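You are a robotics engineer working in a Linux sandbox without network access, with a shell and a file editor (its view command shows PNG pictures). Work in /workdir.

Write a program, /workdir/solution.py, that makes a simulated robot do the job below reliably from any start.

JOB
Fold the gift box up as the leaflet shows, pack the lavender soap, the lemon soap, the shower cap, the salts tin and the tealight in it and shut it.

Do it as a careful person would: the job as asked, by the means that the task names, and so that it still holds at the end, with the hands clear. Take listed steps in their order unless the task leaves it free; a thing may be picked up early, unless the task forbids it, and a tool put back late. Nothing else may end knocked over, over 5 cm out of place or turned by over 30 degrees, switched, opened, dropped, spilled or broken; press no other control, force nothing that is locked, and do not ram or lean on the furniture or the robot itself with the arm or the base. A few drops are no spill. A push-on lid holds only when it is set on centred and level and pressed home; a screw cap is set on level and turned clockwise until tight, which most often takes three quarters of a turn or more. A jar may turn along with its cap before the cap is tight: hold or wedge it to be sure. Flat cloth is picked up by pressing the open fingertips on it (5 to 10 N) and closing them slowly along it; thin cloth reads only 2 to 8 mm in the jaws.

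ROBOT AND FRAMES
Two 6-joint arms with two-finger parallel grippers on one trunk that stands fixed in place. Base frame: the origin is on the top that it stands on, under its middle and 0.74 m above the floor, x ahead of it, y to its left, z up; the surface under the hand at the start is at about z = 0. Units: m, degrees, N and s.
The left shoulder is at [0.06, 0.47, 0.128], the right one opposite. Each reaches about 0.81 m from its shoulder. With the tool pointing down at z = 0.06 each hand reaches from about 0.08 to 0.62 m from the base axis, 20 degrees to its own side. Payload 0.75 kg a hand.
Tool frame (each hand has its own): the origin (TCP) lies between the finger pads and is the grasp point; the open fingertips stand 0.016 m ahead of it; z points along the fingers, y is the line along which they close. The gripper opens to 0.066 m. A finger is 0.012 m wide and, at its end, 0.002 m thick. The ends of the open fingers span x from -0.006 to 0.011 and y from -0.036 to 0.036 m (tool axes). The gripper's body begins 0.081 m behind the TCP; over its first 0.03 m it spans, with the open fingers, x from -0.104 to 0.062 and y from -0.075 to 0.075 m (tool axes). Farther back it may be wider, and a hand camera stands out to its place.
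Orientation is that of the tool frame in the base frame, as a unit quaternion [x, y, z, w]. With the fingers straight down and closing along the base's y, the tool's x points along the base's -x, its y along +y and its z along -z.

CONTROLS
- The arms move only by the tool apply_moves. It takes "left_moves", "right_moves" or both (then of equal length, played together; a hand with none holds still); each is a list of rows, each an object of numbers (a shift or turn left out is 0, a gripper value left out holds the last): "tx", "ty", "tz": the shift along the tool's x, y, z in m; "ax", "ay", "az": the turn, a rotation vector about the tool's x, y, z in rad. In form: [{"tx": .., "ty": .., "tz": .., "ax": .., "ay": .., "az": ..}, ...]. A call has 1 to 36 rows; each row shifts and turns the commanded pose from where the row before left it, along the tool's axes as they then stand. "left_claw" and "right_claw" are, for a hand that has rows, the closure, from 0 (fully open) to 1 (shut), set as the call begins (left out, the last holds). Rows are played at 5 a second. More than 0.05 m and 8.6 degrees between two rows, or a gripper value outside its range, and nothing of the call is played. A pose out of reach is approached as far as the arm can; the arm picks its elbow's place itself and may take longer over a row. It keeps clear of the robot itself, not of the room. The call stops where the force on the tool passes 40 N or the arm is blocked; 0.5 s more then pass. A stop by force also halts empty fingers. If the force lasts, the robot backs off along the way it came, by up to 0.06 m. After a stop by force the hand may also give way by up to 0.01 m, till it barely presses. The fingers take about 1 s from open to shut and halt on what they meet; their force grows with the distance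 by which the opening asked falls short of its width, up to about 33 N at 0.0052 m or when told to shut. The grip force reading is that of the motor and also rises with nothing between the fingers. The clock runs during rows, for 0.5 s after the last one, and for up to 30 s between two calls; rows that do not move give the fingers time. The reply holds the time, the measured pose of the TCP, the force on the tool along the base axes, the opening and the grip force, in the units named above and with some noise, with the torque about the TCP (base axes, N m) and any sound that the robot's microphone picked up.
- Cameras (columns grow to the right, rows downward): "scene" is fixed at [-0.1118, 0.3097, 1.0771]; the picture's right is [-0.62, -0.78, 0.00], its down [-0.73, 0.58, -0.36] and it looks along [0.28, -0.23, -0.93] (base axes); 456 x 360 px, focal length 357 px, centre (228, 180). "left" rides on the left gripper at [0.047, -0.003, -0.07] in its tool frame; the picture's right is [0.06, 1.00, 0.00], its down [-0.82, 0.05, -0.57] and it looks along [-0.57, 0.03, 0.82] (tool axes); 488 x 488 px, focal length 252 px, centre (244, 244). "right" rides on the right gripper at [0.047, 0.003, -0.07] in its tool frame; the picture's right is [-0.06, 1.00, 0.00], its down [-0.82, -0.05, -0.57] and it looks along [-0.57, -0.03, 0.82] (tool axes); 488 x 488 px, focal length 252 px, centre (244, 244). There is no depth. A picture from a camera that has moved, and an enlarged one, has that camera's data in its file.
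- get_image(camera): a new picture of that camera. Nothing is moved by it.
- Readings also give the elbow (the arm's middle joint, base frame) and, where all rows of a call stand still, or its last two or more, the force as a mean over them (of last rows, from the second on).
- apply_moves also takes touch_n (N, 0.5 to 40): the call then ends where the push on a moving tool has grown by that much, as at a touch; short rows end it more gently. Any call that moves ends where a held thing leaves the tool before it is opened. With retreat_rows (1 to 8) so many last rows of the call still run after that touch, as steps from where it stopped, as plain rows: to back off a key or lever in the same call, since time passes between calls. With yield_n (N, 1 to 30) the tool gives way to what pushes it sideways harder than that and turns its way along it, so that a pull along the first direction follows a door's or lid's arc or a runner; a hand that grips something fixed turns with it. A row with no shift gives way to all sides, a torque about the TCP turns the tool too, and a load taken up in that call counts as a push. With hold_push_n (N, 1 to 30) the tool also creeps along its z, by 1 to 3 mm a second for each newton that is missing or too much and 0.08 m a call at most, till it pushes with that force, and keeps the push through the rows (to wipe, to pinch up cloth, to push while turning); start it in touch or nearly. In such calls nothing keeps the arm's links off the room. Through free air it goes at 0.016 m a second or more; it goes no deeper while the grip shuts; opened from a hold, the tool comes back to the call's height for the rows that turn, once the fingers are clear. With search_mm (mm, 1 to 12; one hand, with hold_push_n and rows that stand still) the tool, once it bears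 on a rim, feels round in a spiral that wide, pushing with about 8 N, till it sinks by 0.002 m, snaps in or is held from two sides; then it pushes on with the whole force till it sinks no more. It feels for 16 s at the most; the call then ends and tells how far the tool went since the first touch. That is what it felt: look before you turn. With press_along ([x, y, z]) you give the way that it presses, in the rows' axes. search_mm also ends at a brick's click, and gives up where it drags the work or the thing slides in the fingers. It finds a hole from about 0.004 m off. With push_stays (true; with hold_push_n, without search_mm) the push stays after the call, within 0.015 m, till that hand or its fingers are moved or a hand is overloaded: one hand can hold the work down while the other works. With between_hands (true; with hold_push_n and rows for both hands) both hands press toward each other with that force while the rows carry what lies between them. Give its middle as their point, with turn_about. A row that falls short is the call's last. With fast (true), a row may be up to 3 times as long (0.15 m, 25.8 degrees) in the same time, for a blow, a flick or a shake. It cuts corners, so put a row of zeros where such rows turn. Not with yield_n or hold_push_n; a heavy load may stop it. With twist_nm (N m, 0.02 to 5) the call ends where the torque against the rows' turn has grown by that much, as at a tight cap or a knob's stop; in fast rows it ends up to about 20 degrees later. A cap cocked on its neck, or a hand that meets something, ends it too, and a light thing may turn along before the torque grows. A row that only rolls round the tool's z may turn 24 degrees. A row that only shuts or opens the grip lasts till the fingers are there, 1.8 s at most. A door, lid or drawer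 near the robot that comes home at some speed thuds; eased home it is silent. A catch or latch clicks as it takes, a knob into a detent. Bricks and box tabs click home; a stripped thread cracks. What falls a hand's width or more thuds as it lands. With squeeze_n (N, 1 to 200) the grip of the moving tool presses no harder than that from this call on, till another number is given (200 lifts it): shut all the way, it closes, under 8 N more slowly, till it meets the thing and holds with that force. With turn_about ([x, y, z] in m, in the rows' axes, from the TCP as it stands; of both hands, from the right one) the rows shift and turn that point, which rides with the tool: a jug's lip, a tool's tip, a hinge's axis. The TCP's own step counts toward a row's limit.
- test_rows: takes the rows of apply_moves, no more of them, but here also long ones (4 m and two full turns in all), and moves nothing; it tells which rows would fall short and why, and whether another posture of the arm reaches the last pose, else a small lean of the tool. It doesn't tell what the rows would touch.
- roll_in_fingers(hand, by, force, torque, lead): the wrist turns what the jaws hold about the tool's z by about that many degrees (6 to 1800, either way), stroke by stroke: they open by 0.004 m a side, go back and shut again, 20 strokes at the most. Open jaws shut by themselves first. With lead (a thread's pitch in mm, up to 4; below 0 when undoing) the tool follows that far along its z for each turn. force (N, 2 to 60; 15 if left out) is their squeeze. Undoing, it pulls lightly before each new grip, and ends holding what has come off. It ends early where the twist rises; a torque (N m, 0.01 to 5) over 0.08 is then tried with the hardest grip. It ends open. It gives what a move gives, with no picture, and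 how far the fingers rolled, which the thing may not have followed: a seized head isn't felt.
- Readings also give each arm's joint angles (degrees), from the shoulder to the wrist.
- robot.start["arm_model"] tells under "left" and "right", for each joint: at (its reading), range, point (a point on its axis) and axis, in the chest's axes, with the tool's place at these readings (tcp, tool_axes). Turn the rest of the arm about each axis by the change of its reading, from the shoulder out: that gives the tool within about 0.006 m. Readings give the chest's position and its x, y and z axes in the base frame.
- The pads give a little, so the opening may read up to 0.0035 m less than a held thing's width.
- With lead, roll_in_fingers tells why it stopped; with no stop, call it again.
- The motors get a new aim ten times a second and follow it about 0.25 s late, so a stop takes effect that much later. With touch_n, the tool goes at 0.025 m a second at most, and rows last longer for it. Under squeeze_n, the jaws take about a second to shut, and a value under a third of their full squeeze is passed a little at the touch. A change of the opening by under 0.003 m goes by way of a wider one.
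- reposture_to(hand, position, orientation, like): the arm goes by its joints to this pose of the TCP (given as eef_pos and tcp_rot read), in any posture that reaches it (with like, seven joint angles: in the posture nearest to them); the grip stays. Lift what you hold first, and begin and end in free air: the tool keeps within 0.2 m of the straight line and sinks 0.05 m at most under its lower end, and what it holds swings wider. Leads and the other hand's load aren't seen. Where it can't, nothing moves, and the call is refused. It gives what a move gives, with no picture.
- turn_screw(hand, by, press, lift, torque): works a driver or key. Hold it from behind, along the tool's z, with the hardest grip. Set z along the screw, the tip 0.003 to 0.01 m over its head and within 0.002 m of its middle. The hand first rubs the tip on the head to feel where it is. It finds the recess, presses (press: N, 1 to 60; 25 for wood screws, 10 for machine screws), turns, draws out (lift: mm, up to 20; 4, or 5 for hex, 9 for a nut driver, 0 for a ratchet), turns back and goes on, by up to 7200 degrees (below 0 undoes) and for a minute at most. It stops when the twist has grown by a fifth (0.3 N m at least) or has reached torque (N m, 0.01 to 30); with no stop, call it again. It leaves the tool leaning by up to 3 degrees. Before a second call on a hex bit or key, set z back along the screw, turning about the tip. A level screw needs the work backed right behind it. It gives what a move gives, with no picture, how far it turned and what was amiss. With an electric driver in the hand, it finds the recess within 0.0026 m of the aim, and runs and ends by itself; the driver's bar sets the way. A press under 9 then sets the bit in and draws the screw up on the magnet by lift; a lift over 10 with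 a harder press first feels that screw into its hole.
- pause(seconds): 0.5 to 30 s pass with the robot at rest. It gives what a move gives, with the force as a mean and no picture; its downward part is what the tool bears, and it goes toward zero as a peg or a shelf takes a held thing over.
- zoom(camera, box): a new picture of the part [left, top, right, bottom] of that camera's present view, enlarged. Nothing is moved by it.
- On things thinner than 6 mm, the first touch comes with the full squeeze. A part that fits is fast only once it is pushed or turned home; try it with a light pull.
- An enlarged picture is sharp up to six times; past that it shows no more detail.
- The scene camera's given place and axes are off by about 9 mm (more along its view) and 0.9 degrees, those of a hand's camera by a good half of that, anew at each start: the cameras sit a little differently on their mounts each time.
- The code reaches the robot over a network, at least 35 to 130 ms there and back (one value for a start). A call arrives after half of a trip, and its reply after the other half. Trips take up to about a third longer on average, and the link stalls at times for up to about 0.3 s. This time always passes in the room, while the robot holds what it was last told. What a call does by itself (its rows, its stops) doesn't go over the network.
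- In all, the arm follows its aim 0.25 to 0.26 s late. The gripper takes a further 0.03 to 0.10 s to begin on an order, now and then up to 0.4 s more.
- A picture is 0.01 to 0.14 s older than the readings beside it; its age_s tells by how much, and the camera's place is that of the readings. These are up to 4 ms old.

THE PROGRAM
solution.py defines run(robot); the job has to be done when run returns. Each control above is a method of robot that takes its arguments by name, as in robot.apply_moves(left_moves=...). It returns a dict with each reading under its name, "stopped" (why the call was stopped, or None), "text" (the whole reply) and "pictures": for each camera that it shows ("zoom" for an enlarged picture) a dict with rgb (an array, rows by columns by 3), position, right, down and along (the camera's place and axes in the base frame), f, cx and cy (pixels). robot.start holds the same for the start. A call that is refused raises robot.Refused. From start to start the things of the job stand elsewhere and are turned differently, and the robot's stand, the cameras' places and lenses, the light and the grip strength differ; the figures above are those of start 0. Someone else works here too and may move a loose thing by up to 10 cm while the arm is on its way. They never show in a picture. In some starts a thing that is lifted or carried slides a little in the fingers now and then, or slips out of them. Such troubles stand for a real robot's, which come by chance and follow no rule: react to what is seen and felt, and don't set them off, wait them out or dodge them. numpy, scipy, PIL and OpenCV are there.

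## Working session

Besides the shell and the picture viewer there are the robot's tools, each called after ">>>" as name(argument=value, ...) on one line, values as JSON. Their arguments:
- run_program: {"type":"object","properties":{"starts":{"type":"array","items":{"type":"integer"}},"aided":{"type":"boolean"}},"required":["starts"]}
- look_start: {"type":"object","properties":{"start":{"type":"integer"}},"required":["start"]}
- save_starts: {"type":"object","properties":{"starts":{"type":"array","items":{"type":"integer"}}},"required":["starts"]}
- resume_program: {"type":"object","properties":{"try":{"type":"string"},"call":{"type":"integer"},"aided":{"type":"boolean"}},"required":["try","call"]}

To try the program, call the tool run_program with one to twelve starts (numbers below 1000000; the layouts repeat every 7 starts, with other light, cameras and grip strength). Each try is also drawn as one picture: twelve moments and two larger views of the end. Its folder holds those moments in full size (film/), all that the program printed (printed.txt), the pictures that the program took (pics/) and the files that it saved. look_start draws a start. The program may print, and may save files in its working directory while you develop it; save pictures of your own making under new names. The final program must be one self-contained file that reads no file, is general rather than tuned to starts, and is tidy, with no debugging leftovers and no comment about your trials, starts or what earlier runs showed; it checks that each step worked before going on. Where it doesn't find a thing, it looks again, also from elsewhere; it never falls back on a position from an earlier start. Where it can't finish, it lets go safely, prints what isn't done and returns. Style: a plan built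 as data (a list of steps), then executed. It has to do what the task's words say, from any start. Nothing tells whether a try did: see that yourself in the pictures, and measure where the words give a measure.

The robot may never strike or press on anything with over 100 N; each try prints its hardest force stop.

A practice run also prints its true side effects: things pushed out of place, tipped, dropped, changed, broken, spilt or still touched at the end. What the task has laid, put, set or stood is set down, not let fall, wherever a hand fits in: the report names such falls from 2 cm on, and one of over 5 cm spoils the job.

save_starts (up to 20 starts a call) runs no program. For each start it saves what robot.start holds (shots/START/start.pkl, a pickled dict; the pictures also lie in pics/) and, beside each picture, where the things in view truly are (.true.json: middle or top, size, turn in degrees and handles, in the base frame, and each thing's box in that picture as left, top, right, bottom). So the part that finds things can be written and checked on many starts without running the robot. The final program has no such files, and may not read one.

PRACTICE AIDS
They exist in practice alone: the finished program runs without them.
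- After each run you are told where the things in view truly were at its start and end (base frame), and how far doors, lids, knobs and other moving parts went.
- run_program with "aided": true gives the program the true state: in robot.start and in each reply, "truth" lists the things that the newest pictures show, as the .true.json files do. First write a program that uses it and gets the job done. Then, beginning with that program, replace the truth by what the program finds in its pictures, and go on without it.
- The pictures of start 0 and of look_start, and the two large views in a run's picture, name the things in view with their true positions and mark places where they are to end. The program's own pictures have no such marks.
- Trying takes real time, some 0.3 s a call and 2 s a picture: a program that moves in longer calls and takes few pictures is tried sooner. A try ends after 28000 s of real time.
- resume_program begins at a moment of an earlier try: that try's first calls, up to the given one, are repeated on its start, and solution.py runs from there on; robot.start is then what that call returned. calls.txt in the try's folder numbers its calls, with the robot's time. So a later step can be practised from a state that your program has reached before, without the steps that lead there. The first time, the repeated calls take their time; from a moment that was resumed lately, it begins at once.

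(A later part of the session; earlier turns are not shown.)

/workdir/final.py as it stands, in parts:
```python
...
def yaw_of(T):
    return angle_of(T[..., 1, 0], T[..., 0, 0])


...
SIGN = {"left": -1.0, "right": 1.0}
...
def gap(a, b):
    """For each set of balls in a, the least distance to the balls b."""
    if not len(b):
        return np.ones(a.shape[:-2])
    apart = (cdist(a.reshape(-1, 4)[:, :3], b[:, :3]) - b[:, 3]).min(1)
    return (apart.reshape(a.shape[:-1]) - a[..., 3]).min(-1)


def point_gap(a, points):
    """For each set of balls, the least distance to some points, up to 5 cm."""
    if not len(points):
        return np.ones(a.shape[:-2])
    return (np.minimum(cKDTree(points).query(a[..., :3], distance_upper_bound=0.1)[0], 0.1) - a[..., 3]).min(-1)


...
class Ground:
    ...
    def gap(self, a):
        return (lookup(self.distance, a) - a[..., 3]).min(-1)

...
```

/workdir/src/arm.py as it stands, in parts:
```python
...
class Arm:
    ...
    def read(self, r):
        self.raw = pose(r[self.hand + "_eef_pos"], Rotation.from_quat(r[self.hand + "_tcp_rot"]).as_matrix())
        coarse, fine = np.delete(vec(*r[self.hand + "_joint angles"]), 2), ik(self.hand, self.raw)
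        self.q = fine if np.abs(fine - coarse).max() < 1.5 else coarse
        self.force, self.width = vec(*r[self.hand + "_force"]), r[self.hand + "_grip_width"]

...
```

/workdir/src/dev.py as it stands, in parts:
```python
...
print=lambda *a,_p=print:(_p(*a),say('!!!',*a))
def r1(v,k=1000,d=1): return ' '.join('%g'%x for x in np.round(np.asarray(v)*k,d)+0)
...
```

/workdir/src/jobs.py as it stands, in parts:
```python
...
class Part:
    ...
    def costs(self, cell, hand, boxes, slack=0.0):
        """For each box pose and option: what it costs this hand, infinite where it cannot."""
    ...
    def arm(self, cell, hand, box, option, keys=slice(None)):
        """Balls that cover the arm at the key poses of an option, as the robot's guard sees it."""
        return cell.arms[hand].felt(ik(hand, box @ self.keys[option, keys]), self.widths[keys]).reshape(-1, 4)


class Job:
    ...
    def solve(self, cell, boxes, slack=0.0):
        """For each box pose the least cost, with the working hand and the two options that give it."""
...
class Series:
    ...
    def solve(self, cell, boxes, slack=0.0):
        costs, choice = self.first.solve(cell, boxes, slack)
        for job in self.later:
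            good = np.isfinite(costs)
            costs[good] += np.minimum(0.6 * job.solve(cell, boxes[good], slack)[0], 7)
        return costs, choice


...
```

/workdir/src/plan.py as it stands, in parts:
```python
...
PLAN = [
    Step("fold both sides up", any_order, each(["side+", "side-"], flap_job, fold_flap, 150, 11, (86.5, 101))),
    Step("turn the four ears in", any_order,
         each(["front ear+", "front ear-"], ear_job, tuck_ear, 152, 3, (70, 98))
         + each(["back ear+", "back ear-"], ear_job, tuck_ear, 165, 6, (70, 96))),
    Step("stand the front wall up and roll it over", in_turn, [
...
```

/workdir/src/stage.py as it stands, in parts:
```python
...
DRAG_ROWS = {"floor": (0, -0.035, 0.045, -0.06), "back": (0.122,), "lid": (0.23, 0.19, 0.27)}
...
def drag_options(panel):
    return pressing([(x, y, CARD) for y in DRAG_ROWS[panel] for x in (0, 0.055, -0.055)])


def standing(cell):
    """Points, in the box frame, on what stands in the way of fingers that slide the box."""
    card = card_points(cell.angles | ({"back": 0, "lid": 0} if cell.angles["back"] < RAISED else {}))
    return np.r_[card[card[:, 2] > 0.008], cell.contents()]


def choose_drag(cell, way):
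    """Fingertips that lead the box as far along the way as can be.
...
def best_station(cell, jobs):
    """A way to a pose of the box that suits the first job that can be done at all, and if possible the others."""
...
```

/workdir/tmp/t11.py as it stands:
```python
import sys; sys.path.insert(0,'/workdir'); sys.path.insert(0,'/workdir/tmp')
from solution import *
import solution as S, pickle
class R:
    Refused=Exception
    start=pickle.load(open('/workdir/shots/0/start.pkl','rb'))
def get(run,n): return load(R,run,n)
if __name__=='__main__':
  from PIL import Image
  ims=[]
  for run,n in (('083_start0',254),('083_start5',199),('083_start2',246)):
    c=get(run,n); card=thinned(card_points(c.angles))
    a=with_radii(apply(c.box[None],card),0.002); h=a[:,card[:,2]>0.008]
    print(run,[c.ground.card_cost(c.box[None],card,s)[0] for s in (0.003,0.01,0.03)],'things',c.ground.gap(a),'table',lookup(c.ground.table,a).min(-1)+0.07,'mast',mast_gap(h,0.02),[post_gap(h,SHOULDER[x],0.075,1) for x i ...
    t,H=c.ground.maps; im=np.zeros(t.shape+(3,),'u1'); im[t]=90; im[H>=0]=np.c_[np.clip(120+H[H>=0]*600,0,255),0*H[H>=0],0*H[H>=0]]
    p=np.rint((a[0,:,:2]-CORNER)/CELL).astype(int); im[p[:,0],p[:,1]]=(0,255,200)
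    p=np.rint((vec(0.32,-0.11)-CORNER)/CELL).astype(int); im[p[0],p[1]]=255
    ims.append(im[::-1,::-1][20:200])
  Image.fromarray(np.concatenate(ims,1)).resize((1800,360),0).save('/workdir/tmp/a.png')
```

```bash
cd /workdir; cat src/plan.py; cat src/cell.py
```

```text
# ---------------------------------------------------------------- the plan
class Fold:
    """Work on a crease: how far it is bent and for how many seconds, and where folds (or their sums) must come to rest."""

    def __init__(self, name, job, action, top, dwell, rest):
        self.name, self.job, self.action, self.top, self.dwell, self.rest = name, job, action, top, dwell, rest
        self.hinges = ",".join(rest).split(",")

    def done(self, cell):
        return cell.doubt(self.name) < SURE and all(
            low < sum(cell.angles[name] for name in names.split(",")) < high for names, (low, high) in self.rest.items())

    def check(self, cell, upset):
        """Measure the outcome; a bad one, or one after a mishap, is measured afresh."""
        if upset or not self.done(cell):
            cell.expect(**{name: (cell.angles[name], 6 if name == "top" else 12) for name in self.hinges})
        cell.measure(self.name)


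class Load:
    """An item that has to be packed."""

    def __init__(self, name):
        self.name, self.job, self.action = name, Packing, pack

    def inside(self, cell):
        return cell.items[self.name].pose is not None and cell.holds(cell.items[self.name])

    def done(self, cell):
        """It leaves room for the lid's wings and flap and for the other items; after three tries any place inside will do."""
        item = cell.items[self.name]
        if not self.inside(cell) or item.packings > 2:
            return self.inside(cell)
        rim = apply(np.linalg.inv(cell.box) @ item.pose, item.rim)
        return (np.abs(rim[:, :2] - (0, 0.006)) < (0.085, 0.08)).all() and all(
            gap(item.balls, other.balls_at(cell.box @ other.slot)) > -0.002 for other in cell.placed() if not cell.holds(other))

    def check(self, cell, upset):
        if all(map(cell.holds, cell.placed())):
            cell.take_stock()


def any_order(cell, parts):
    return {part: part.job(cell, part) for part in parts if not part.done(cell)}


def strays_first(cell, parts):
    """What lies amiss in the box goes first, and the last part waits for all the others."""
    left = [part for part in parts if not part.done(cell)]
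    return any_order(cell, [part for part in left if part.inside(cell)] or [part for part in left if part is not parts[-1]] or left)


def in_turn(cell, parts):
    """Only the part that follows the last one done."""
    left = list(itertools.takewhile(lambda part: not part.done(cell), parts[::-1]))[::-1]
    return {part: Series(*[later.job(cell, later) for later in left]) for part in left[:1]}


def each(names, job, action, top, dwell, rest):
    return [Fold(name, job, action, top, dwell, {name: rest}) for name in names]


def lid_edges(slack):
    return (each(["wing+", "wing-"], flap_job, fold_flap, 159, 7, (86 - slack, 110 + slack))
            + each(["flap"], flap_job, fold_flap, 115, 4, (55 - 3 * slack, 85 + 3 * slack)))


# A step may lock folds at given angles, or begin by measuring its folds afresh.
Step = collections.namedtuple("Step", "title order parts locks afresh", defaults=({}, False))
WALLS = {"front": 89.5, "top": 80.6, "inner": 98.5, "side+": 90, "side-": 90, "front ear+": 89.6, "front ear-": 89.6}
PLAN = [
    Step("fold both sides up", any_order, each(["side+", "side-"], flap_job, fold_flap, 150, 11, (86.5, 101))),
    Step("turn the four ears in", any_order,
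         each(["front ear+", "front ear-"], ear_job, tuck_ear, 152, 3, (70, 98))
         + each(["back ear+", "back ear-"], ear_job, tuck_ear, 165, 6, (70, 96))),
    Step("stand the front wall up and roll it over", in_turn, [
        Fold("front", stand_job, stand_front, None, 4, {"front": (35, 110), "top,inner": (44, 220)}),
        Fold("front", roll_job, roll_front, None, 0, {"front": (82, 100), "top,inner": (160, 200)})], WALLS),
    Step("fold the lid's wings and flap up", any_order, lid_edges(0)),
    Step("pack the five items", strays_first, [Load(row[0]) for row in ITEMS]),
    Step("see that wings and flap still stand", any_order, lid_edges(2), afresh=True),
    Step("raise the back wall and shut the lid", in_turn, [
        Fold("back", back_job, crease_back, 60, 3, {"back": (12, 100), "lid": (-20, 100)}),
        Fold("lid", raise_job, raise_lid, 60, 4, {"back": (RAISED, 100), "lid": (22, 100)}),
        Fold("lid", tuck_job, tuck_lid, 112, 8, {"back": (82, 95), "back,lid": (176, 200)})]),
]
RETRIES = 14


def finished(cell, step):
    return all(part.done(cell) for part in (step.parts[-1:] if step.order is in_turn else step.parts))


def perform(cell, step):
    """Do the parts of a step, till each is seen to be done."""
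    if step.afresh:
        cell.expect(**{part.name: (cell.angles[part.name], 8) for part in step.parts})
        with contextlib.suppress(Trouble):
            cell.measure(*[part.name for part in step.parts])
    tries = len(step.parts) + RETRIES
    while not finished(cell, step):
        if not tries:
            raise Trouble("it did not work in %d more tries" % RETRIES)
        tries -= 1
        part, upset = None, False
        try:
            cell.review()
            part, hands = stage(cell, step)
            part.action(hands, part)
        except Trouble as trouble:
            print("%s: %s" % (step.title, trouble))
            upset = True
            cell.back_off()
        if part:
            with contextlib.suppress(Trouble):
                part.check(cell, upset)
        cell.caution, cell.setbacks = (0.0, 0) if part and part.done(cell) else (cell.caution, cell.setbacks + 1)
    cell.lock(step.locks)


def run(robot):
    cell, left = Cell(robot), list(PLAN)
    try:
        cell.survey()
        while left:
            perform(cell, left[0])
            left.pop(0)
        print("The box is folded, packed and shut.")
    except (Trouble, robot.Refused) as trouble:
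        print("Stopped (%s). Not done: %s." % (trouble, "; ".join(step.title for step in left)))
    with contextlib.suppress(Trouble, robot.Refused):
        cell.back_off()
        cell.rest()


# ---------------------------------------------------------------- the robot with its eyes
# Places of the left hand, the heading of its camera, and its lean, from which the table is looked over.
OUTLOOKS = [((0.32, 0.29, 0.315), 180, -14), ((0.22, 0.24, 0.32), -90, 0),
            ((0.15, 0.22, 0.32), 0, 0), ((0.29, 0.13, 0.315), 90, -10)]
MAST = np.r_[with_radii(MAST_FOOT + np.arange(0.04, 0.9, 0.02)[:, None] * MAST_LEAN, 0.024), [(0, 0, 0.03, 0.055)]]
FEET = np.array([(*xy, 0, radius) for xy, radius in PLINTHS])


class Cell(Motion):
    """Keeps track of the box, its folds and the items."""

    def __init__(self, robot):
        super().__init__(robot)
        self.belief, self.free = Belief(robot.start), None
        self.items = {row[0]: Item(*row) for row in ITEMS}

    def shoot(self, camera):
        view = self.belief.view(camera, self.robot.get_image(camera=camera)["pictures"][camera])
        view.screens = np.concatenate([MAST] + [arm.balls for hand, arm in self.arms.items() if hand != camera])
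        view.width = self.arms[camera].width if camera in SIGN else 0
        return view

    def screened(self, view):
        """A view as it is now believed to have been taken, without what the robot hides in it."""
        self.belief.aim(view, self.belief.x)
        view.hide(view.screens)
        if view.camera in SIGN:
            view.hide_fingers(self.belief.tool(view, self.belief.x), view.width)
        return view

    def adopt(self, belief):
        box = flat(*belief.x[BOX])
        for item in self.placed():
            if self.holds(item):
                item.pose = box @ np.linalg.inv(self.box) @ item.pose
        self.belief, self.box, self.angles = belief, box, dict(zip(HINGES, belief.x[FOLDS]))
        for hand, arm in self.arms.items():
            arm.offset = belief.x[OFFSET[hand]] + belief.x[SWAY[hand]]

    def look_round(self, swing=0):
        """Views of the table from both hands and from above."""
        views = []
        for k, (place, heading, lean) in enumerate(OUTLOOKS):
            for hand, s in SIGN.items():
                way = turn(2, -s * (heading - swing)) @ X
                with contextlib.suppress(Trouble):
                    self.travel(hand, aim(vec(*place) * (1, -s, 1), leaning(way, lean), np.cross(Z, way), NONE), OPEN)
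                views.append(self.shoot(hand))
            if k % 2 == 0:
                views.append(self.shoot("scene"))
        with contextlib.suppress(Trouble):
            self.rest()
        return [self.shoot("scene")] + views

    def survey(self):
        """Find the blank, and by it the errors of cameras and joints; then the table, the items and all else."""
        unknown = np.min([np.linalg.norm(GRID - SHOULDER[hand][:2], axis=-1) for hand in SIGN], 0) > 0.22
        for arm in self.arms.values():
            unknown &= np.linalg.norm(GRID - arm.pose[:2, 3], axis=-1) > 0.08
        self.ground, views = Ground(unknown, np.where(unknown, 0.24, -1.0)), []
        for swing in (0, 20):
            views += self.look_round(swing)
            if self.find_blank(views):
                break
        else:
            raise Trouble("the blank is not to be found")
        views, middle = [self.screened(view) for view in views], self.box[:2, 3]
        table = map_table(views, middle)
        known = stamp(with_radii(apply(self.box, card_points(self.angles)), 0), 0.02) | stamp(FEET, 0)
        self.free = table & ~stamp(FEET, 0)
        for item in self.items.values():
            if item.hue is None:
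                self.free &= depth(map_things(views, table, known, middle) < 0.055) > 0.02
            if self.find(item, views, self.free):
                known |= stamp(item.balls, 0.025)
        self.ground = Ground(table, map_things(views, table, known, middle))

    def find_blank(self, views):
        for hand in SIGN:
            self.belief.sight_fingers([view for view in views if view.camera == hand], self.arms[hand].width)
        guesses = []
        for heading in (0, 90, 180, 270):
            belief = copy.deepcopy(self.belief)
            belief.x[BOX] = seek_box(views[:1], {}, vec(0.2, 0, heading), vec(0.35, 0.45, 45), self.chance)
            guesses.append(belief.after(views[:1], self.chance))
        outcome = max(guesses, key=lambda guess: guess.score).belief.after(views[1:], self.chance, True)
        if outcome.good:
            self.adopt(outcome.belief)
        return outcome.good

    def expect(self, **folds):
        """Tell what some folds have become: a likely angle and a spread for each."""
        for name, (angle, spread) in folds.items():
            self.belief.set(FOLD[name], angle, spread)
        self.adopt(self.belief)

    def lock(self, folds):
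        """Tell the angles of folds that hold one another fast."""
        self.expect(**{name: (angle, 0.7) for name, angle in folds.items()})
        self.belief.locked[[FOLD[name] for name in folds]] = True

    def doubt(self, *names):
        return max(self.belief.doubt[FOLD[name]] for name in names)

    def vantages(self, point, presses):
        """Hands and poses from which a point, given in the box frame, can be looked at."""
        part = Part([Option([pose(point) @ T @ pose(-0.15 * Z)]) for T, _ in presses], [OPEN], 0)
        free = point_gap(part.balls[:, 1], card_points(self.angles)) > 0.02
        return [(hand, self.box @ T) for hand in SIGN for T in part.keys[free & (part.costs(self, hand, self.box[None])[0] < 2), 1]]

    def visit(self, places):
        """Bring a hand to the first of some places that it gets to, with the other one out of the way; returns that hand."""
        for hand, place in places[:3]:
            with contextlib.suppress(Trouble):
                self.bring({OTHER[hand]: (fk(OTHER[hand], REST), None), hand: (place, OPEN)})
                return hand
        raise Trouble("there is no place to look from")

    def peek(self, name):
        """Look at a fold from the most telling of some handy places."""
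        places = self.vantages(apply(frames(self.angles)[name], COVER[name].mean(0)), PRESSES)
        views = {hand: self.belief.view(hand, self.robot.start["pictures"][hand]) for hand in SIGN}

        def promise(place):
            views[place[0]].q = ik(*place) - self.arms[place[0]].offset
            return -self.belief.promise(views[place[0]], FOLD[name])
        self.look(self.visit(sorted([places[k] for k in self.chance.permutation(len(places))[:14]], key=promise)))

    def measure(self, *names):
        """Look from one place after the other till these folds are known well."""
        for _ in range(3):
            if self.doubt(*names) > SURE:
                self.peek(max(names, key=self.doubt))

    def slid(self, box):
        """Tell that the box is being slid to this pose."""
        step = np.r_[(box - self.box)[:2, 3], yaw_of(np.linalg.inv(self.box) @ box)]
        self.belief.x[BOX] += 0.85 * step
        self.belief.blur(BOX, 0.2 * np.abs(step) + (0.004, 0.004, 2))
        self.adopt(self.belief)

    def look(self, camera, seek=False):
        """Bring what is believed of the box up to date; where the view does not bear it out, seek the box anew."""
        self.belief.blur(BOX, (0.002, 0.002, 0.7))
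        views = [self.screened(self.shoot(camera))]
        best = self.belief.after(views, self.chance, seek)
        if not best.good and camera in SIGN:
            views.insert(0, self.screened(self.shoot("scene")))
            best = self.belief.after(views, self.chance, seek)
        for spread, least in (((0.04, 0.04, 10), 0.7), ((0.12, 0.12, 25), 0.5)):
            if best.found < least * best.due:
                self.belief.blur(BOX, spread)
                anew = self.belief.after(views, self.chance, True)
                best = anew if anew.score > best.score + 25 else best
        self.adopt(best.belief)
        if best.found < 0.4 * best.due - 4:
            raise Moved("the box is not where it was")
        return self.screened(views[-1])

    def confirm(self, hand, box):
        """Before a hand goes down: make sure that the box still lies where the move was planned for."""
        card = card_points(self.angles)
        self.look(hand)
        if not close_to(box, self.box, 0.02, 6) or np.linalg.norm(card_points(self.angles) - card, axis=1).max() > 0.045:
            raise Moved("the box has moved")

    def find(self, item, views, allowed):
        """Seek an item on the allowed cells; tell whether it was found."""
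        others = self.item_balls(item)
        found, quality = seek_item(views, item, allowed & ~stamp(others, 0), self.chance)
        if quality > item.sure:
            item.pose = found
        return quality > item.sure

    def sees(self, item, view, spread, least=0.0):
        """Whether a view shows an item about where it is believed to be; if so its pose is put right."""
        found, quality = fit_item([view], item, item.pose, spread, self.chance)
        if quality > max(item.sure, least):
            item.pose = found
        return quality > max(item.sure, least)

    def shows_contents(self, hand):
        """Whether a hand's camera sees the colours of items inside the box."""
        view = self.screened(self.shoot(hand))
        uv = view.project(apply(self.box, np.mgrid[-0.085:0.085:0.004, -0.07:0.085:0.004, 0.023:0.024].reshape(3, -1).T))
        return sum((sample(likeness(view, item) * view.clear, uv) > 0.6).sum() for item in self.items.values() if item.hue) > 30

    def search(self, item):
        """Look for an item that is not where it was: near by from where the hands are, then all over the table."""
        if item.pose is not None:
            views = [self.screened(self.shoot(camera)) for camera in ("scene", *SIGN)]
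            if self.find(item, views, self.free & stamp(item.balls, 0.1)):
                return
        for swing in (0, 20):
            if self.find(item, [self.screened(view) for view in self.look_round(swing)], self.free):
                return
        item.pose = None
        raise Trouble("the %s is not to be found" % item.name)

    def spot(self, hand, item):
        """Make sure of an item's place with the camera of a hand that is over it."""
        view = self.screened(self.shoot(hand))
        self.belief.blur(BOX, (0.002, 0.002, 0.7))
        self.adopt(self.belief.after([view], self.chance).belief)
        if not self.sees(item, self.screened(view), (0.018, 0.018, 20, 0)):
            self.search(item)
        return view

    def take_stock(self):
        """Make sure that each item is truly to be seen where it is believed to lie."""
        view = None
        for item in self.placed():
            if view is None or not self.sees(item, view, (0.012, 0.012, 15, 0), 0.75):
                places = self.vantages(apply(np.linalg.inv(self.box), item.pose[:3, 3]), PRESSES[:4])
                places.sort(key=lambda place: np.abs(ik(*place) - self.arms[place[0]].q).max())
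                view = self.spot(self.visit(places), item)

    def grasp_seen(self, hand, item, grasp):
        """How an item sits in the fingers now."""
        view = self.look(hand)
        item.pose = self.arms[hand].pose @ np.linalg.inv(grasp)
        self.sees(item, view, (0.012, 0, 0, 0.002))
        return np.linalg.inv(item.pose) @ self.arms[hand].pose

    def review(self):
        """Check from above that the box and the loose items lie where they are believed to."""
        self.belief.loosen(FOLDS, np.where(np.abs(self.belief.x[FOLDS]) > 4, 3, 1))
        try:
            view = self.look("scene")
        except Moved:
            self.rest()
            view = self.look("scene")
        for item in self.items.values():
            if item.pose is None:
                self.search(item)
            elif not self.holds(item) and in_sight(view, item, apply(self.box, card_points(self.angles))):
                if fit_item([view], item, item.pose, (0.015, 0.015, 20, 0), self.chance)[1] < 0.5 * item.sure:
                    self.search(item)
```

```bash
cd /workdir; ls /tmp/fake2 | grep -v "^st\|^pic" ; cat > tmp/t20.py <<'E'
exec(open('tmp/t11.py').read().split('if __name__')[0])
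c=get('../../tmp/fake2',545)
print(c.angles)
step=PLAN[-1]
jobs=step.order(c,step.parts)
for part,job in jobs.items():
    for sl in (0,0.001,0.004): print(sl,job.solve(c,c.box[None],sl)[0],[j.solve(c,c.box[None],sl)[0] for j in job.jobs] if hasattr(job,'jobs') else '')
way=best_station(c,jobs)
print(c.box[:2,3],yaw_of(c.box)); print([(r1(T[:2,3],d=0),round(yaw_of(T))) for T in way])
boxes=np.r_[c.box[None],way]; card=standing(c)
for hand in SIGN:
    for panel in DRAG_ROWS:
        part=drag_options(panel)
        room = point_gap(part.balls, card).min(1)
        print(hand,panel,np.round(part.costs(c,hand,boxes,0.002).min(1),1),np.round(room.max(),3), np.round((np.maximum.accumulate(part.costs(c, hand, boxes, 0.002)) + np.where(room > 0.004, 80 * np.maximum(0.025 - room, 0), np.inf)).min(1),1))
E
python3 tmp/t20.py; cat src/jobs.py
```

```text
ground.pkl
log.txt
track.txt
{'front': np.float64(89.5), 'top': np.float64(80.6), 'inner': np.float64(98.5), 'back': np.float64(0.04896281179312536), 'lid': np.float64(0.035321328580028344), 'flap': np.float64(70.0), 'side+': np.float64(90.0), 'front ear+': np.float64(89.6), 'back ear+': np.float64(87.0), 'wing+': np.float64(98.0), 'side-': np.float64(90.0), 'front ear-': np.float64(89.6), 'back ear-': np.float64(87.0), 'wing-': np.float64(98.0)}
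0 [8.563] 
0.001 [8.563] 
0.004 [8.563] 
[0.1748 0.0779] 173.2082693201715
[('171 85', 175), ('168 93', 178), ('164 100', 180), ('176 100', 180)]
left floor [0. 0. 0. 0. 0.] 0.017 [1.  1.1 1.1 1.1 1.1]
left back [0. 0. 0. 0. 0.] 0.045 [0. 0. 0. 0. 0.]
left lid [0.3 0.3 0.1 0.1 0.1] 0.055 [0.3 0.3 0.3 0.3 0.3]
right floor [0.  0.  0.1 0.1 0.1] 0.017 [1. 1. 1. 1. 1.]
right back [0. 0. 0. 0. 0.] 0.045 [0. 0. 0. 0. 0.]
right lid [0. 0. 0. 0. 0.] 0.055 [0. 0. 0. 0. 0.]


# ---------------------------------------------------------------- what each step asks of the hands
class Option:
    """One way for a hand to do its part: key poses in the box frame, and the line that it works on."""

    def __init__(self, keys, cost=0.0, line=np.nan, **details):
        self.keys, self.cost, self.line = np.array(keys), cost, line
        self.__dict__.update(details)


class Part:
    """All options of one hand in a job, and the jaws' opening at each key pose."""

    def __init__(self, options, widths, hover=0.035, scrape=NONE):
        if not options:
            raise Trouble("there is no room for the fingers")
        self.options, self.widths, self.scrape = options, np.r_[widths[0], widths], scrape
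        keys = np.array([o.keys for o in options])
        self.keys = np.concatenate([raised(keys[:, :1], hover), keys], 1)
        self.balls = hand_balls(self.keys, self.widths)
        self.cost, self.line = np.array([(o.cost, o.line) for o in options]).T

    def only(self, good):
        return Part([o for o, keep in zip(self.options, good) if keep], self.widths[1:])

    def costs(self, cell, hand, boxes, slack=0.0):
        """For each box pose and option: what it costs this hand, infinite where it cannot."""
        costs = np.full((len(boxes), len(self.options)), np.inf)
        wrists = apply(boxes, self.keys[:, 1, :3, 3] - 0.2 * self.keys[:, 1, :3, 2])
        near = np.argwhere(np.linalg.norm(wrists - SHOULDER[hand], axis=-1) < 0.605)
        for chunk in np.array_split(near, len(near) * len(self.widths) // 2000 + 1):
            q = ik(hand, boxes[chunk[:, 0], None] @ self.keys[chunk[:, 1]])
            good = (joint_room(q).min(-1) > -0.01) & (np.abs(np.diff(q, axis=1)).max((1, 2), initial=0) < 120)
            a = balls(hand, q[good], self.widths)
            room = np.min([cell.leeway(hand, q[good], self.widths), cell.ground.gap(a) - 0.004,
                           table_gap(a[..., FINGERS:, :]) - 0.005], (0, 2))
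            room = np.minimum(room, lookup(cell.ground.table, a[:, 1, [0, FINGERS // 2]]).min(-1))
            cramped = np.maximum(0.26 - np.linalg.norm(a[:, 1, 0, :2] - SHOULDER[hand][:2], axis=1), 0)
            jam = np.maximum(digging(hand, q[good, 1], boxes[chunk[good, 0], :3, :3] @ self.scrape) - 0.75, 0)
            stretched = np.maximum(50 - q[good, 1, 2], 0)
            cost = 100 * np.maximum(0.015 - room, 0) + 20 * cramped + stretched / 20 + 6 * jam
            costs[tuple(chunk[good].T)] = np.where(room > -slack, cost, np.inf)
        return costs + self.cost

    def arm(self, cell, hand, box, option, keys=slice(None)):
        """Balls that cover the arm at the key poses of an option, as the robot's guard sees it."""
        return cell.arms[hand].felt(ik(hand, box @ self.keys[option, keys]), self.widths[keys]).reshape(-1, 4)


class Job:
    """A working hand and a helping hand at the card, which passes through the given shapes.

    Each phase names the key poses of the one hand and of the other that are taken at the same time."""

    def __init__(self, work, hold, shapes, phases=((slice(None), slice(2)),)):
        points = np.concatenate([card_points(angles) for angles in shapes])
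        self.card, self.phases = thinned(points), phases
        hold = hold.only(point_gap(hold.balls[:, :2], points[points[:, 2] > 0.008]).min(1) > 0.005)
        off = np.nan_to_num(np.abs(work.line[:, None] - hold.line))
        pair = np.full(off.shape, np.inf)
        for k, a in enumerate(work.balls):
            near = np.flatnonzero(off[k] < 0.031)
            apart = np.min([gap(hold.balls[near, h][:, -1], a[w].reshape(-1, 4)) for w, h in phases], 0)
            pair[k, near] = np.where(apart > 0.014, 60 * np.maximum(0.03 - apart, 0) + 20 * off[k, near], np.inf)
        useful = np.isfinite(pair).any(0)
        self.work, self.hold, self.pair = work, hold.only(useful), pair[:, useful]

    def solve(self, cell, boxes, slack=0.0):
        """For each box pose the least cost, with the working hand and the two options that give it."""
        best, choice = np.full(len(boxes), np.inf), [None] * len(boxes)
        card = cell.ground.card_cost(boxes, self.card, slack)
        variety = 0.6 * min(cell.setbacks, 3) * np.random.default_rng(cell.setbacks).random((len(self.pair), 1))
        for hand in SIGN:
            where = np.flatnonzero(np.isfinite(card))
            work = self.work.costs(cell, hand, boxes[where], slack)
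            where, work = where[np.isfinite(work).any(1)], work[np.isfinite(work).any(1)]
            for k, works, holds in zip(where, work, self.hold.costs(cell, OTHER[hand], boxes[where], slack)):
                table = works[:, None] + holds + self.pair + card[k] + variety - variety.mean()
                for _ in range(3):
                    w, h = np.unravel_index(table.argmin(), table.shape)
                    if table[w, h] >= best[k]:
                        break
                    if all(gap(self.work.arm(cell, hand, boxes[k], w, a), self.hold.arm(cell, OTHER[hand], boxes[k], h, b))
                           > 0.01 + cell.caution for a, b in self.phases):
                        best[k], choice[k] = table[w, h], (hand, w, h)
                    table[w, h] = np.inf
        return best, choice

    def prepare(self, cell, choice):
        hand, w, h = choice
        busy = [with_radii(apply(cell.box, self.card), 0.008),
                self.work.arm(cell, hand, cell.box, w), self.hold.arm(cell, OTHER[hand], cell.box, h)]
        clear_way(cell, np.concatenate(busy), cell.box)
        team = Team(cell, hand, self.work.options[w], self.hold.options[h])
        team.engage(self.work.widths[0])
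        return team


class Series:
    """Jobs that follow one another while the box lies still; the first is the one to be done now."""

    def __init__(self, first, *later):
        self.first, self.later, self.prepare = first, later, first.prepare

    def solve(self, cell, boxes, slack=0.0):
        costs, choice = self.first.solve(cell, boxes, slack)
        for job in self.later:
            good = np.isfinite(costs)
            costs[good] += np.minimum(0.6 * job.solve(cell, boxes[good], slack)[0], 7)
        return costs, choice


def make_presses():
    """Poses of shut fingers that stand on the origin, upright or leaning, and what each costs."""
    for heading, tilt in [(0, 0)] + list(itertools.product(range(0, 360, 45), (18, 34))):
        for roll in (0, 90, 180, 270):
            T = aim(np.zeros(3), leaning(turn(2, heading) @ X, tilt), turn(2, heading + roll) @ X)
            corners = apply(T, [(x, y, TIP) for x in (-0.006, 0.009) for y in (-0.002, 0.002)])
            yield raised(T, -corners[:, 2].min()), tilt / 60


PRESSES = list(make_presses())


def pressing(spots, across=None):
    """Ways to set the shut fingertips on one of these spots; the first spots are the better ones."""
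    return Part([Option([pose(spot) @ T], 0.02 * rank + cost, np.nan if across is None else spot @ across)
                 for rank, spot in enumerate(np.array(spots)) for T, cost in PRESSES], [0])


class Lever:
    """Poses of a hand whose outer finger works on a flap that lies beyond a crease."""

    def __init__(self, crease, out, length, roll, aside=0):
        self.crease, self.out, self.length, self.roll, self.aside = vec(*crease, 0), out, length, roll, aside
        self.along = np.cross(Z, out)
        self.line = self.crease @ self.along

    def finger(self, out, height, tilt, width=OPEN):
        point = self.crease + out * self.out + (height + 0.0055 * sin(abs(self.aside))) * Z
        return aim(point, leaning(self.out, tilt, self.along, self.aside), self.roll * self.out,
                   (0.002, self.roll * width / 2, TIP))

    def through(self, width, *stops):
        """Poses from the fingertip's places (mm out from the crease, mm up) and tilts."""
        return [self.finger(out / 1000, height / 1000, tilt, width) for out, height, tilt in stops]

    def rim(self, angle, more=0.0, height=0.0, tilt=5):
        """The fingertip at the flap's cut edge."""
        radius = self.length + more
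        return self.finger(radius * cos(angle), radius * sin(angle) + height, tilt)

    def face(self, angle, width=NARROW):
        """The fingertip on the flap's outer face."""
        radius = self.length - np.interp(angle, (0, 40, 90), (0.004, 0.009, 0.012))
        return self.finger(radius * cos(angle), radius * sin(angle) + 0.001,
                           np.interp(angle, (20, 65, 150), (5, 15, 28)), width)


def flap_job(cell, fold):
    """Raise a side, a wing or the lid's flap."""
    name, angles, top = fold.name, cell.angles, fold.top
    s = -1 if name.endswith("-") else 1
    if name.startswith("side"):
        out, length, places = s * X, WALL, [(s * HX, y) for y in (0, 0.035, -0.035, 0.07, -0.07)]
        spots = [(-s * x, y, CARD) for x in (0.02, 0.045) for y in (0, 0.025, -0.025, 0.05, -0.05, 0.075, -0.075)]
    elif name.startswith("wing"):
        out, length, places = s * X, 0.0444, [(s * WING_X, y) for y in (0.245, 0.212, 0.28)]
        spots = [(-s * x, y, CARD) for x in (0.02, 0.045) for y in (0.235, 0.21, 0.26, 0.185, 0.295)]
    else:
        out, length, places = Y, 0.044, [(x, FLAP_Y) for x in (0, 0.035, -0.035)]
        spots = [(x, y, CARD) for y in (0.2, 0.16) for x in (0, 0.03, -0.03, 0.06, -0.06)]
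    levers = [Lever(place, out, length, roll, aside) for place in places for roll in (1, -1) for aside in (0, 20, -20)]
    works = [Option([v.rim(0, 0.012) if angles[name] < 45 else v.face(30, OPEN), v.face(30, OPEN), v.face(65, OPEN), v.face(top)],
                    0.05 * (k // 6) + abs(v.aside) / 25, v.line, lever=v) for k, v in enumerate(levers)]
    return Job(Part(works, [OPEN, OPEN, OPEN, NARROW], scrape=-out * (angles[name] < 4)), pressing(spots, np.cross(Z, out)),
               [{**angles, name: a} for a in (0, 20, 55, 90, top)])


EAR_JAWS, EAR_START = 0.036, 10


def ear_pose(name, angle, roll, side=86.0):
    """An upright hand astride an ear's upper edge; it turns only part of the way with an ear that points outward."""
    s, t = (-1 if name.endswith("-") else 1), (-1 if name.startswith("front") else 1)
    along, facing = (vec(-s * sin(a), t * cos(a), 0) for a in (angle, np.clip(EAR_START, angle, angle + 45)))
    root = vec(s * (HX + 0.037 * cos(side) / sin(side)), t * EAR_Y, 0.037)
    return aim(root + 0.046 * along, -Z, roll * np.cross(Z, facing), (0.002, 0, TIP))


def ear_job(cell, fold):
    name, angles = fold.name, cell.angles
    turns = np.r_[angles[name], np.linspace(max(angles[name], EAR_START), fold.top, 6)]
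    works = [Option([ear_pose(name, a, roll) for a in turns], roll=roll) for roll in (1, -1)]
    rows = (-0.06, 0, 0.06, 0.115) + (-0.115,) * int(angles["front"] < 3)
    spots = [(x, y, CARD) for y in rows for x in (-0.065, -0.02, 0.02, 0.065)]
    return Job(Part(works, [EAR_JAWS] * 2 + [0] * 5), pressing(spots), [{**angles, name: a} for a in turns])


def front_job(cell, stops, scrape):
    """Work on the front wall; each stop gives the jaws' opening, and the outer fingertip's place and tilt."""
    angles, works = cell.angles, []
    for x, roll in itertools.product((0, -0.022, 0.022), (1, -1)):
        edge, wall = Lever((x, -INNER_Y), -Y, 0.0515, roll), Lever((x, -HY), -Y, 0, roll)
        works.append(Option([wall.through(*stop)[0] for stop in stops], 5 * abs(x), wall.line, lever=edge, wall=wall))
    spots = [(x, y, CARD) for y in (0.03, 0.01, 0.055) for x in (0, -0.022, 0.022)]
    shapes = [angles] + [{**angles, "front": f, "top": t, "inner": 0} for f, t in ((55, 0), (90, 0), (90, 50), (90, 150))]
    return Job(Part(works, [width for width, _ in stops], scrape=scrape), pressing(spots, X), shapes)


def stand_job(cell, fold):
    lying = cell.angles["front"] < 25
    stops = [(123, 0, 5), (113, 2, 25)] if lying else [(125, 90, 25), (100, 48, 25)]
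    return front_job(cell, [(OPEN, stop) for stop in stops + [(55, 64, 24), (-24, 53, 15)]], lying * Y)


def roll_job(cell, fold):
    return front_job(cell, [(0.056, (115, 75, 32)), (0.056, (100, 40, 32)), (0.056, (2, 33, 32)), (0, (0, 8, -8)), (0, (0, 8, 8))], NONE)


LINES, HOOK, RAISED = (0, 0.035, -0.035), 0.048, 33
Way = collections.namedtuple("Way", "x tilt roll")


def item_tops(cell):
    """The middle of each packed item's top, in the box frame."""
    return [vec(*apply(np.linalg.inv(cell.box), item.pose[:3, 3])[:2], CARD + item.size[2]) for item in cell.placed() if cell.holds(item)]


def lid_shapes(cell, *pairs):
    return [{**cell.angles, "back": back, "lid": lid} for back, lid in pairs]


def wing_pose(way, back, lid):
    """A hand that holds a wing by its upper edge."""
    place = frames({"back": back, "lid": lid, "wing+": 90, "wing-": 90})["wing+" if way.x > 0 else "wing-"]
    point = apply(place, (way.x + 0.028 * np.sign(way.x), 0.208, CARD / 2))
    return aim(point, leaning(-Y, 0.45 * (back + lid)), way.roll * X, (0.002, 0, TIP))


def back_job(cell, fold):
    pairs = np.linspace((cell.angles["back"], cell.angles["lid"]), (fold.top, 0), 4)
    ways = [Way(side * WING_X, 0, roll) for side in (1, -1) for roll in (1, -1)]
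    works = [Option([wing_pose(way, *pair) for pair in pairs], way=way) for way in ways]
    return Job(Part(works, [NARROW, 0, 0, NARROW]), pressing(item_tops(cell)), lid_shapes(cell, *pairs))


def poke(way, point, end):
    """Shut fingers that lean toward the box's front or back end (-1, 1), the leading corner of their tips on a point."""
    return aim(point, leaning(end * Y, way.tilt), -end * way.roll * X, (0.0085 if way.roll > 0 else -0.005, 0, TIP))


def on_lid(way, back, lid, radius):
    return apply(frames({"back": back, "lid": lid})["lid"], (way.x, LID_Y + radius, 0))


def lid_pose(way, back, lid):
    """Shut fingertips on the lid's outer face, near its end."""
    radius = FLAP_Y - LID_Y - np.interp(back + lid, (0, 40, 90, 135, 150), (0.01, 0.016, 0.03, 0.04, 0.05))
    return poke(way, on_lid(way, back, lid, radius), 1)


def hook_pose(way, back, lid):
    """An open hand with one fingertip on the lid, near its crease, and the other behind the back wall."""
    point = on_lid(way, back, lid, HOOK / sin(max(lid, 65)))
    return aim(point, leaning(Y, 40), way.roll * Y, (0.003, -way.roll * OPEN / 2, TIP))


def stop_pose(way, off=0.001):
    """Fingertips in front of the front wall, to keep the box from sliding."""
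    return poke(way, vec(way.x, -HY - CARD / 2 - off, 0.04), -1)


def flap_pose(way, lid, flap, off=0.0):
    """Fingertips on the outer face of the lid's flap."""
    return poke(way, apply(frames({"back": 90, "lid": lid, "flap": flap})["flap"], (way.x, FLAP_Y + 0.022, -off)), -1)


def press_pose(way, point):
    return poke(way, point + 0.0135 * vec(0, cos(way.tilt) / 2, sin(way.tilt)), -1)


def guards(cell):
    """Ways for the helping hand to stand in front of the box, clear of the lid as that swings over, and their costs."""
    lid = np.concatenate([card_points(shape, ["lid", "flap"]) for shape in lid_shapes(cell, *[(90, a) for a in range(20, 70, 5)])])
    ways = [Way(*way) for way in itertools.product(LINES, (38, 45, 52), (1, -1))]
    return [(way, (way.roll < 0) + abs(way.tilt - 42) / 20) for way in ways if point_gap(hand_balls(stop_pose(way), 0), lid) > 0.003]


def raise_job(cell, fold):
    start, works = (max(cell.angles["back"], 12), cell.angles["lid"]), []
    pairs = [(50, 0), (80, 0), (90, 15), (90, 40), (90, fold.top), (36, 22)]
    for x, (tilt, roll) in itertools.product(LINES, ((30, 1), (38, 1), (38, -1))):
        way = Way(x, tilt, roll)
        keys = [pose(shift) @ lid_pose(way, *start) for shift in ((0, 0.048, 0.02), (0, 0.04, -0.018))]
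        works.append(Option(keys + [lid_pose(way, *pair) for pair in pairs], 5 * abs(x) + 0.1 * (1 - roll), x, way=way))
    holds = [Option([press_pose(way._replace(tilt=tilt), top), raised(stop_pose(way, 0.012), 0.035), stop_pose(way)], cost, way.x, way=way)
             for way, cost in guards(cell) for top in item_tops(cell) for tilt in (26, way.tilt)]
    return Job(Part(works, [0] * 8), Part(holds, [0] * 3), lid_shapes(cell, start, *pairs[:3]),
               ((slice(6), slice(2)), (slice(5, 9), slice(2, 4))))


def tuck_job(cell, fold):
    start = (cell.angles["back"], cell.angles["lid"]) if cell.angles["back"] > RAISED else (45, 33)
    pairs = [start, (90, 65), (90, 90)]
    works = [Option([pose(0.03 * Y) @ hook_pose(way, *start)] + [hook_pose(way, *pair) for pair in pairs], 5 * abs(way.x), way.x, way=way)
             for way in (Way(x, 40, roll) for x in LINES for roll in (1, -1))]
    holds = [Option([stop_pose(way, 0.012), flap_pose(way, 65, 60, 0.025), flap_pose(way, 80, 112), press_pose(way, on_lid(way, 90, 90, 0.15))],
                    cost, way.x, way=way) for way, cost in guards(cell)]
    return Job(Part(works, [OPEN] * 4), Part(holds, [0] * 4), lid_shapes(cell, *pairs[:2]), ((slice(None), slice(None)),))
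```

```bash
cd /workdir; cat >> tmp/t20.py <<'E'
try: print(choose_drag(c,way))
except Exception as e: print(repr(e))
for team in ([('left','back'),('right','lid')],[('right','back'),('left','lid')],[('left','floor'),('right','lid')],[('right','floor'),('left','lid')]):
    P=[]
    for h,p in team:
        part=drag_options(p); room = point_gap(part.balls, card).min(1)
        cs=(np.maximum.accumulate(part.costs(c, h, boxes, 0.002)) + np.where(room > 0.004, 80 * np.maximum(0.025 - room, 0), np.inf))[-1]
        P.append((h,part,cs.argmin())); print(h,p,np.sort(cs)[:8],r1(part.keys[cs.argmin(),1,:3,3]),np.round(part.keys[cs.argmin(),1,:3,0],1),np.round(part.keys[cs.argmin(),1,:3,2],1))
    print([gap(*[part.arm(c,h,b,k) for h,part,k in P]) for b in boxes])
E
python3 tmp/t20.py | tail -16
```

```text
right floor [0.  0.  0.1 0.1 0.1] 0.017 [1. 1. 1. 1. 1.]
right back [0. 0. 0. 0. 0.] 0.045 [0. 0. 0. 0. 0.]
right lid [0. 0. 0. 0. 0.] 0.055 [0. 0. 0. 0. 0.]
Trouble('no way to slide the box')
left back [0.     0.     0.     0.3    0.3    0.3594 0.3766 0.6037] 0 122 19 [-1.  0.  0.] [ 0.  0. -1.]
right lid [0.   0.   0.   0.06 0.06 0.06 0.12 0.12] 0 230 19 [0. 1. 0.] [ 0.  0. -1.]
[np.float64(-0.05756808336029014), np.float64(-0.05764561068511952), np.float64(-0.05771516868434549), np.float64(-0.057776563435634656), np.float64(-0.05773009685740928)]
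right back [0.  0.  0.  0.3 0.3 0.3 0.3 0.3] 0 122 19 [0. 1. 0.] [ 0.  0. -1.]
left lid [0.3  0.3  0.3  0.36 0.36 0.36 0.36 0.36] 0 225.1 18.8 [ 1. -0.  0.] [ 0.   0.3 -1. ]
[np.float64(-0.07637086773111769), np.float64(-0.07536647722371556), np.float64(-0.07411486152698041), np.float64(-0.07266607541486252), np.float64(-0.07170095668699367)]
left floor [1.0685 1.1115 1.1624 1.2069 1.2929 1.2929 1.3098 1.3098] 0 4.9 20.1 [-0.  -1.   0.3] [-0.  -0.3 -1. ]
right lid [0.   0.   0.   0.06 0.06 0.06 0.12 0.12] 0 230 19 [0. 1. 0.] [ 0.  0. -1.]
[np.float64(-0.019721977669174072), np.float64(-0.019509696484160295), np.float64(-0.01929869494553426), np.float64(-0.0190894237310072), np.float64(-0.01906548760124229)]
right floor [0.9742 1.1115 1.3774 1.3774 1.3991 1.414  1.414  1.4837] 0 4.9 21 [ 0.   1.  -0.3] [-0.  -0.3 -1. ]
left lid [0.3  0.3  0.3  0.36 0.36 0.36 0.36 0.36] 0 225.1 18.8 [ 1. -0.  0.] [ 0.   0.3 -1. ]
[np.float64(-0.0644446760748813), np.float64(-0.06681509904831925), np.float64(-0.06937335295812556), np.float64(-0.07090191722285008), np.float64(-0.0711107476364903)]
```

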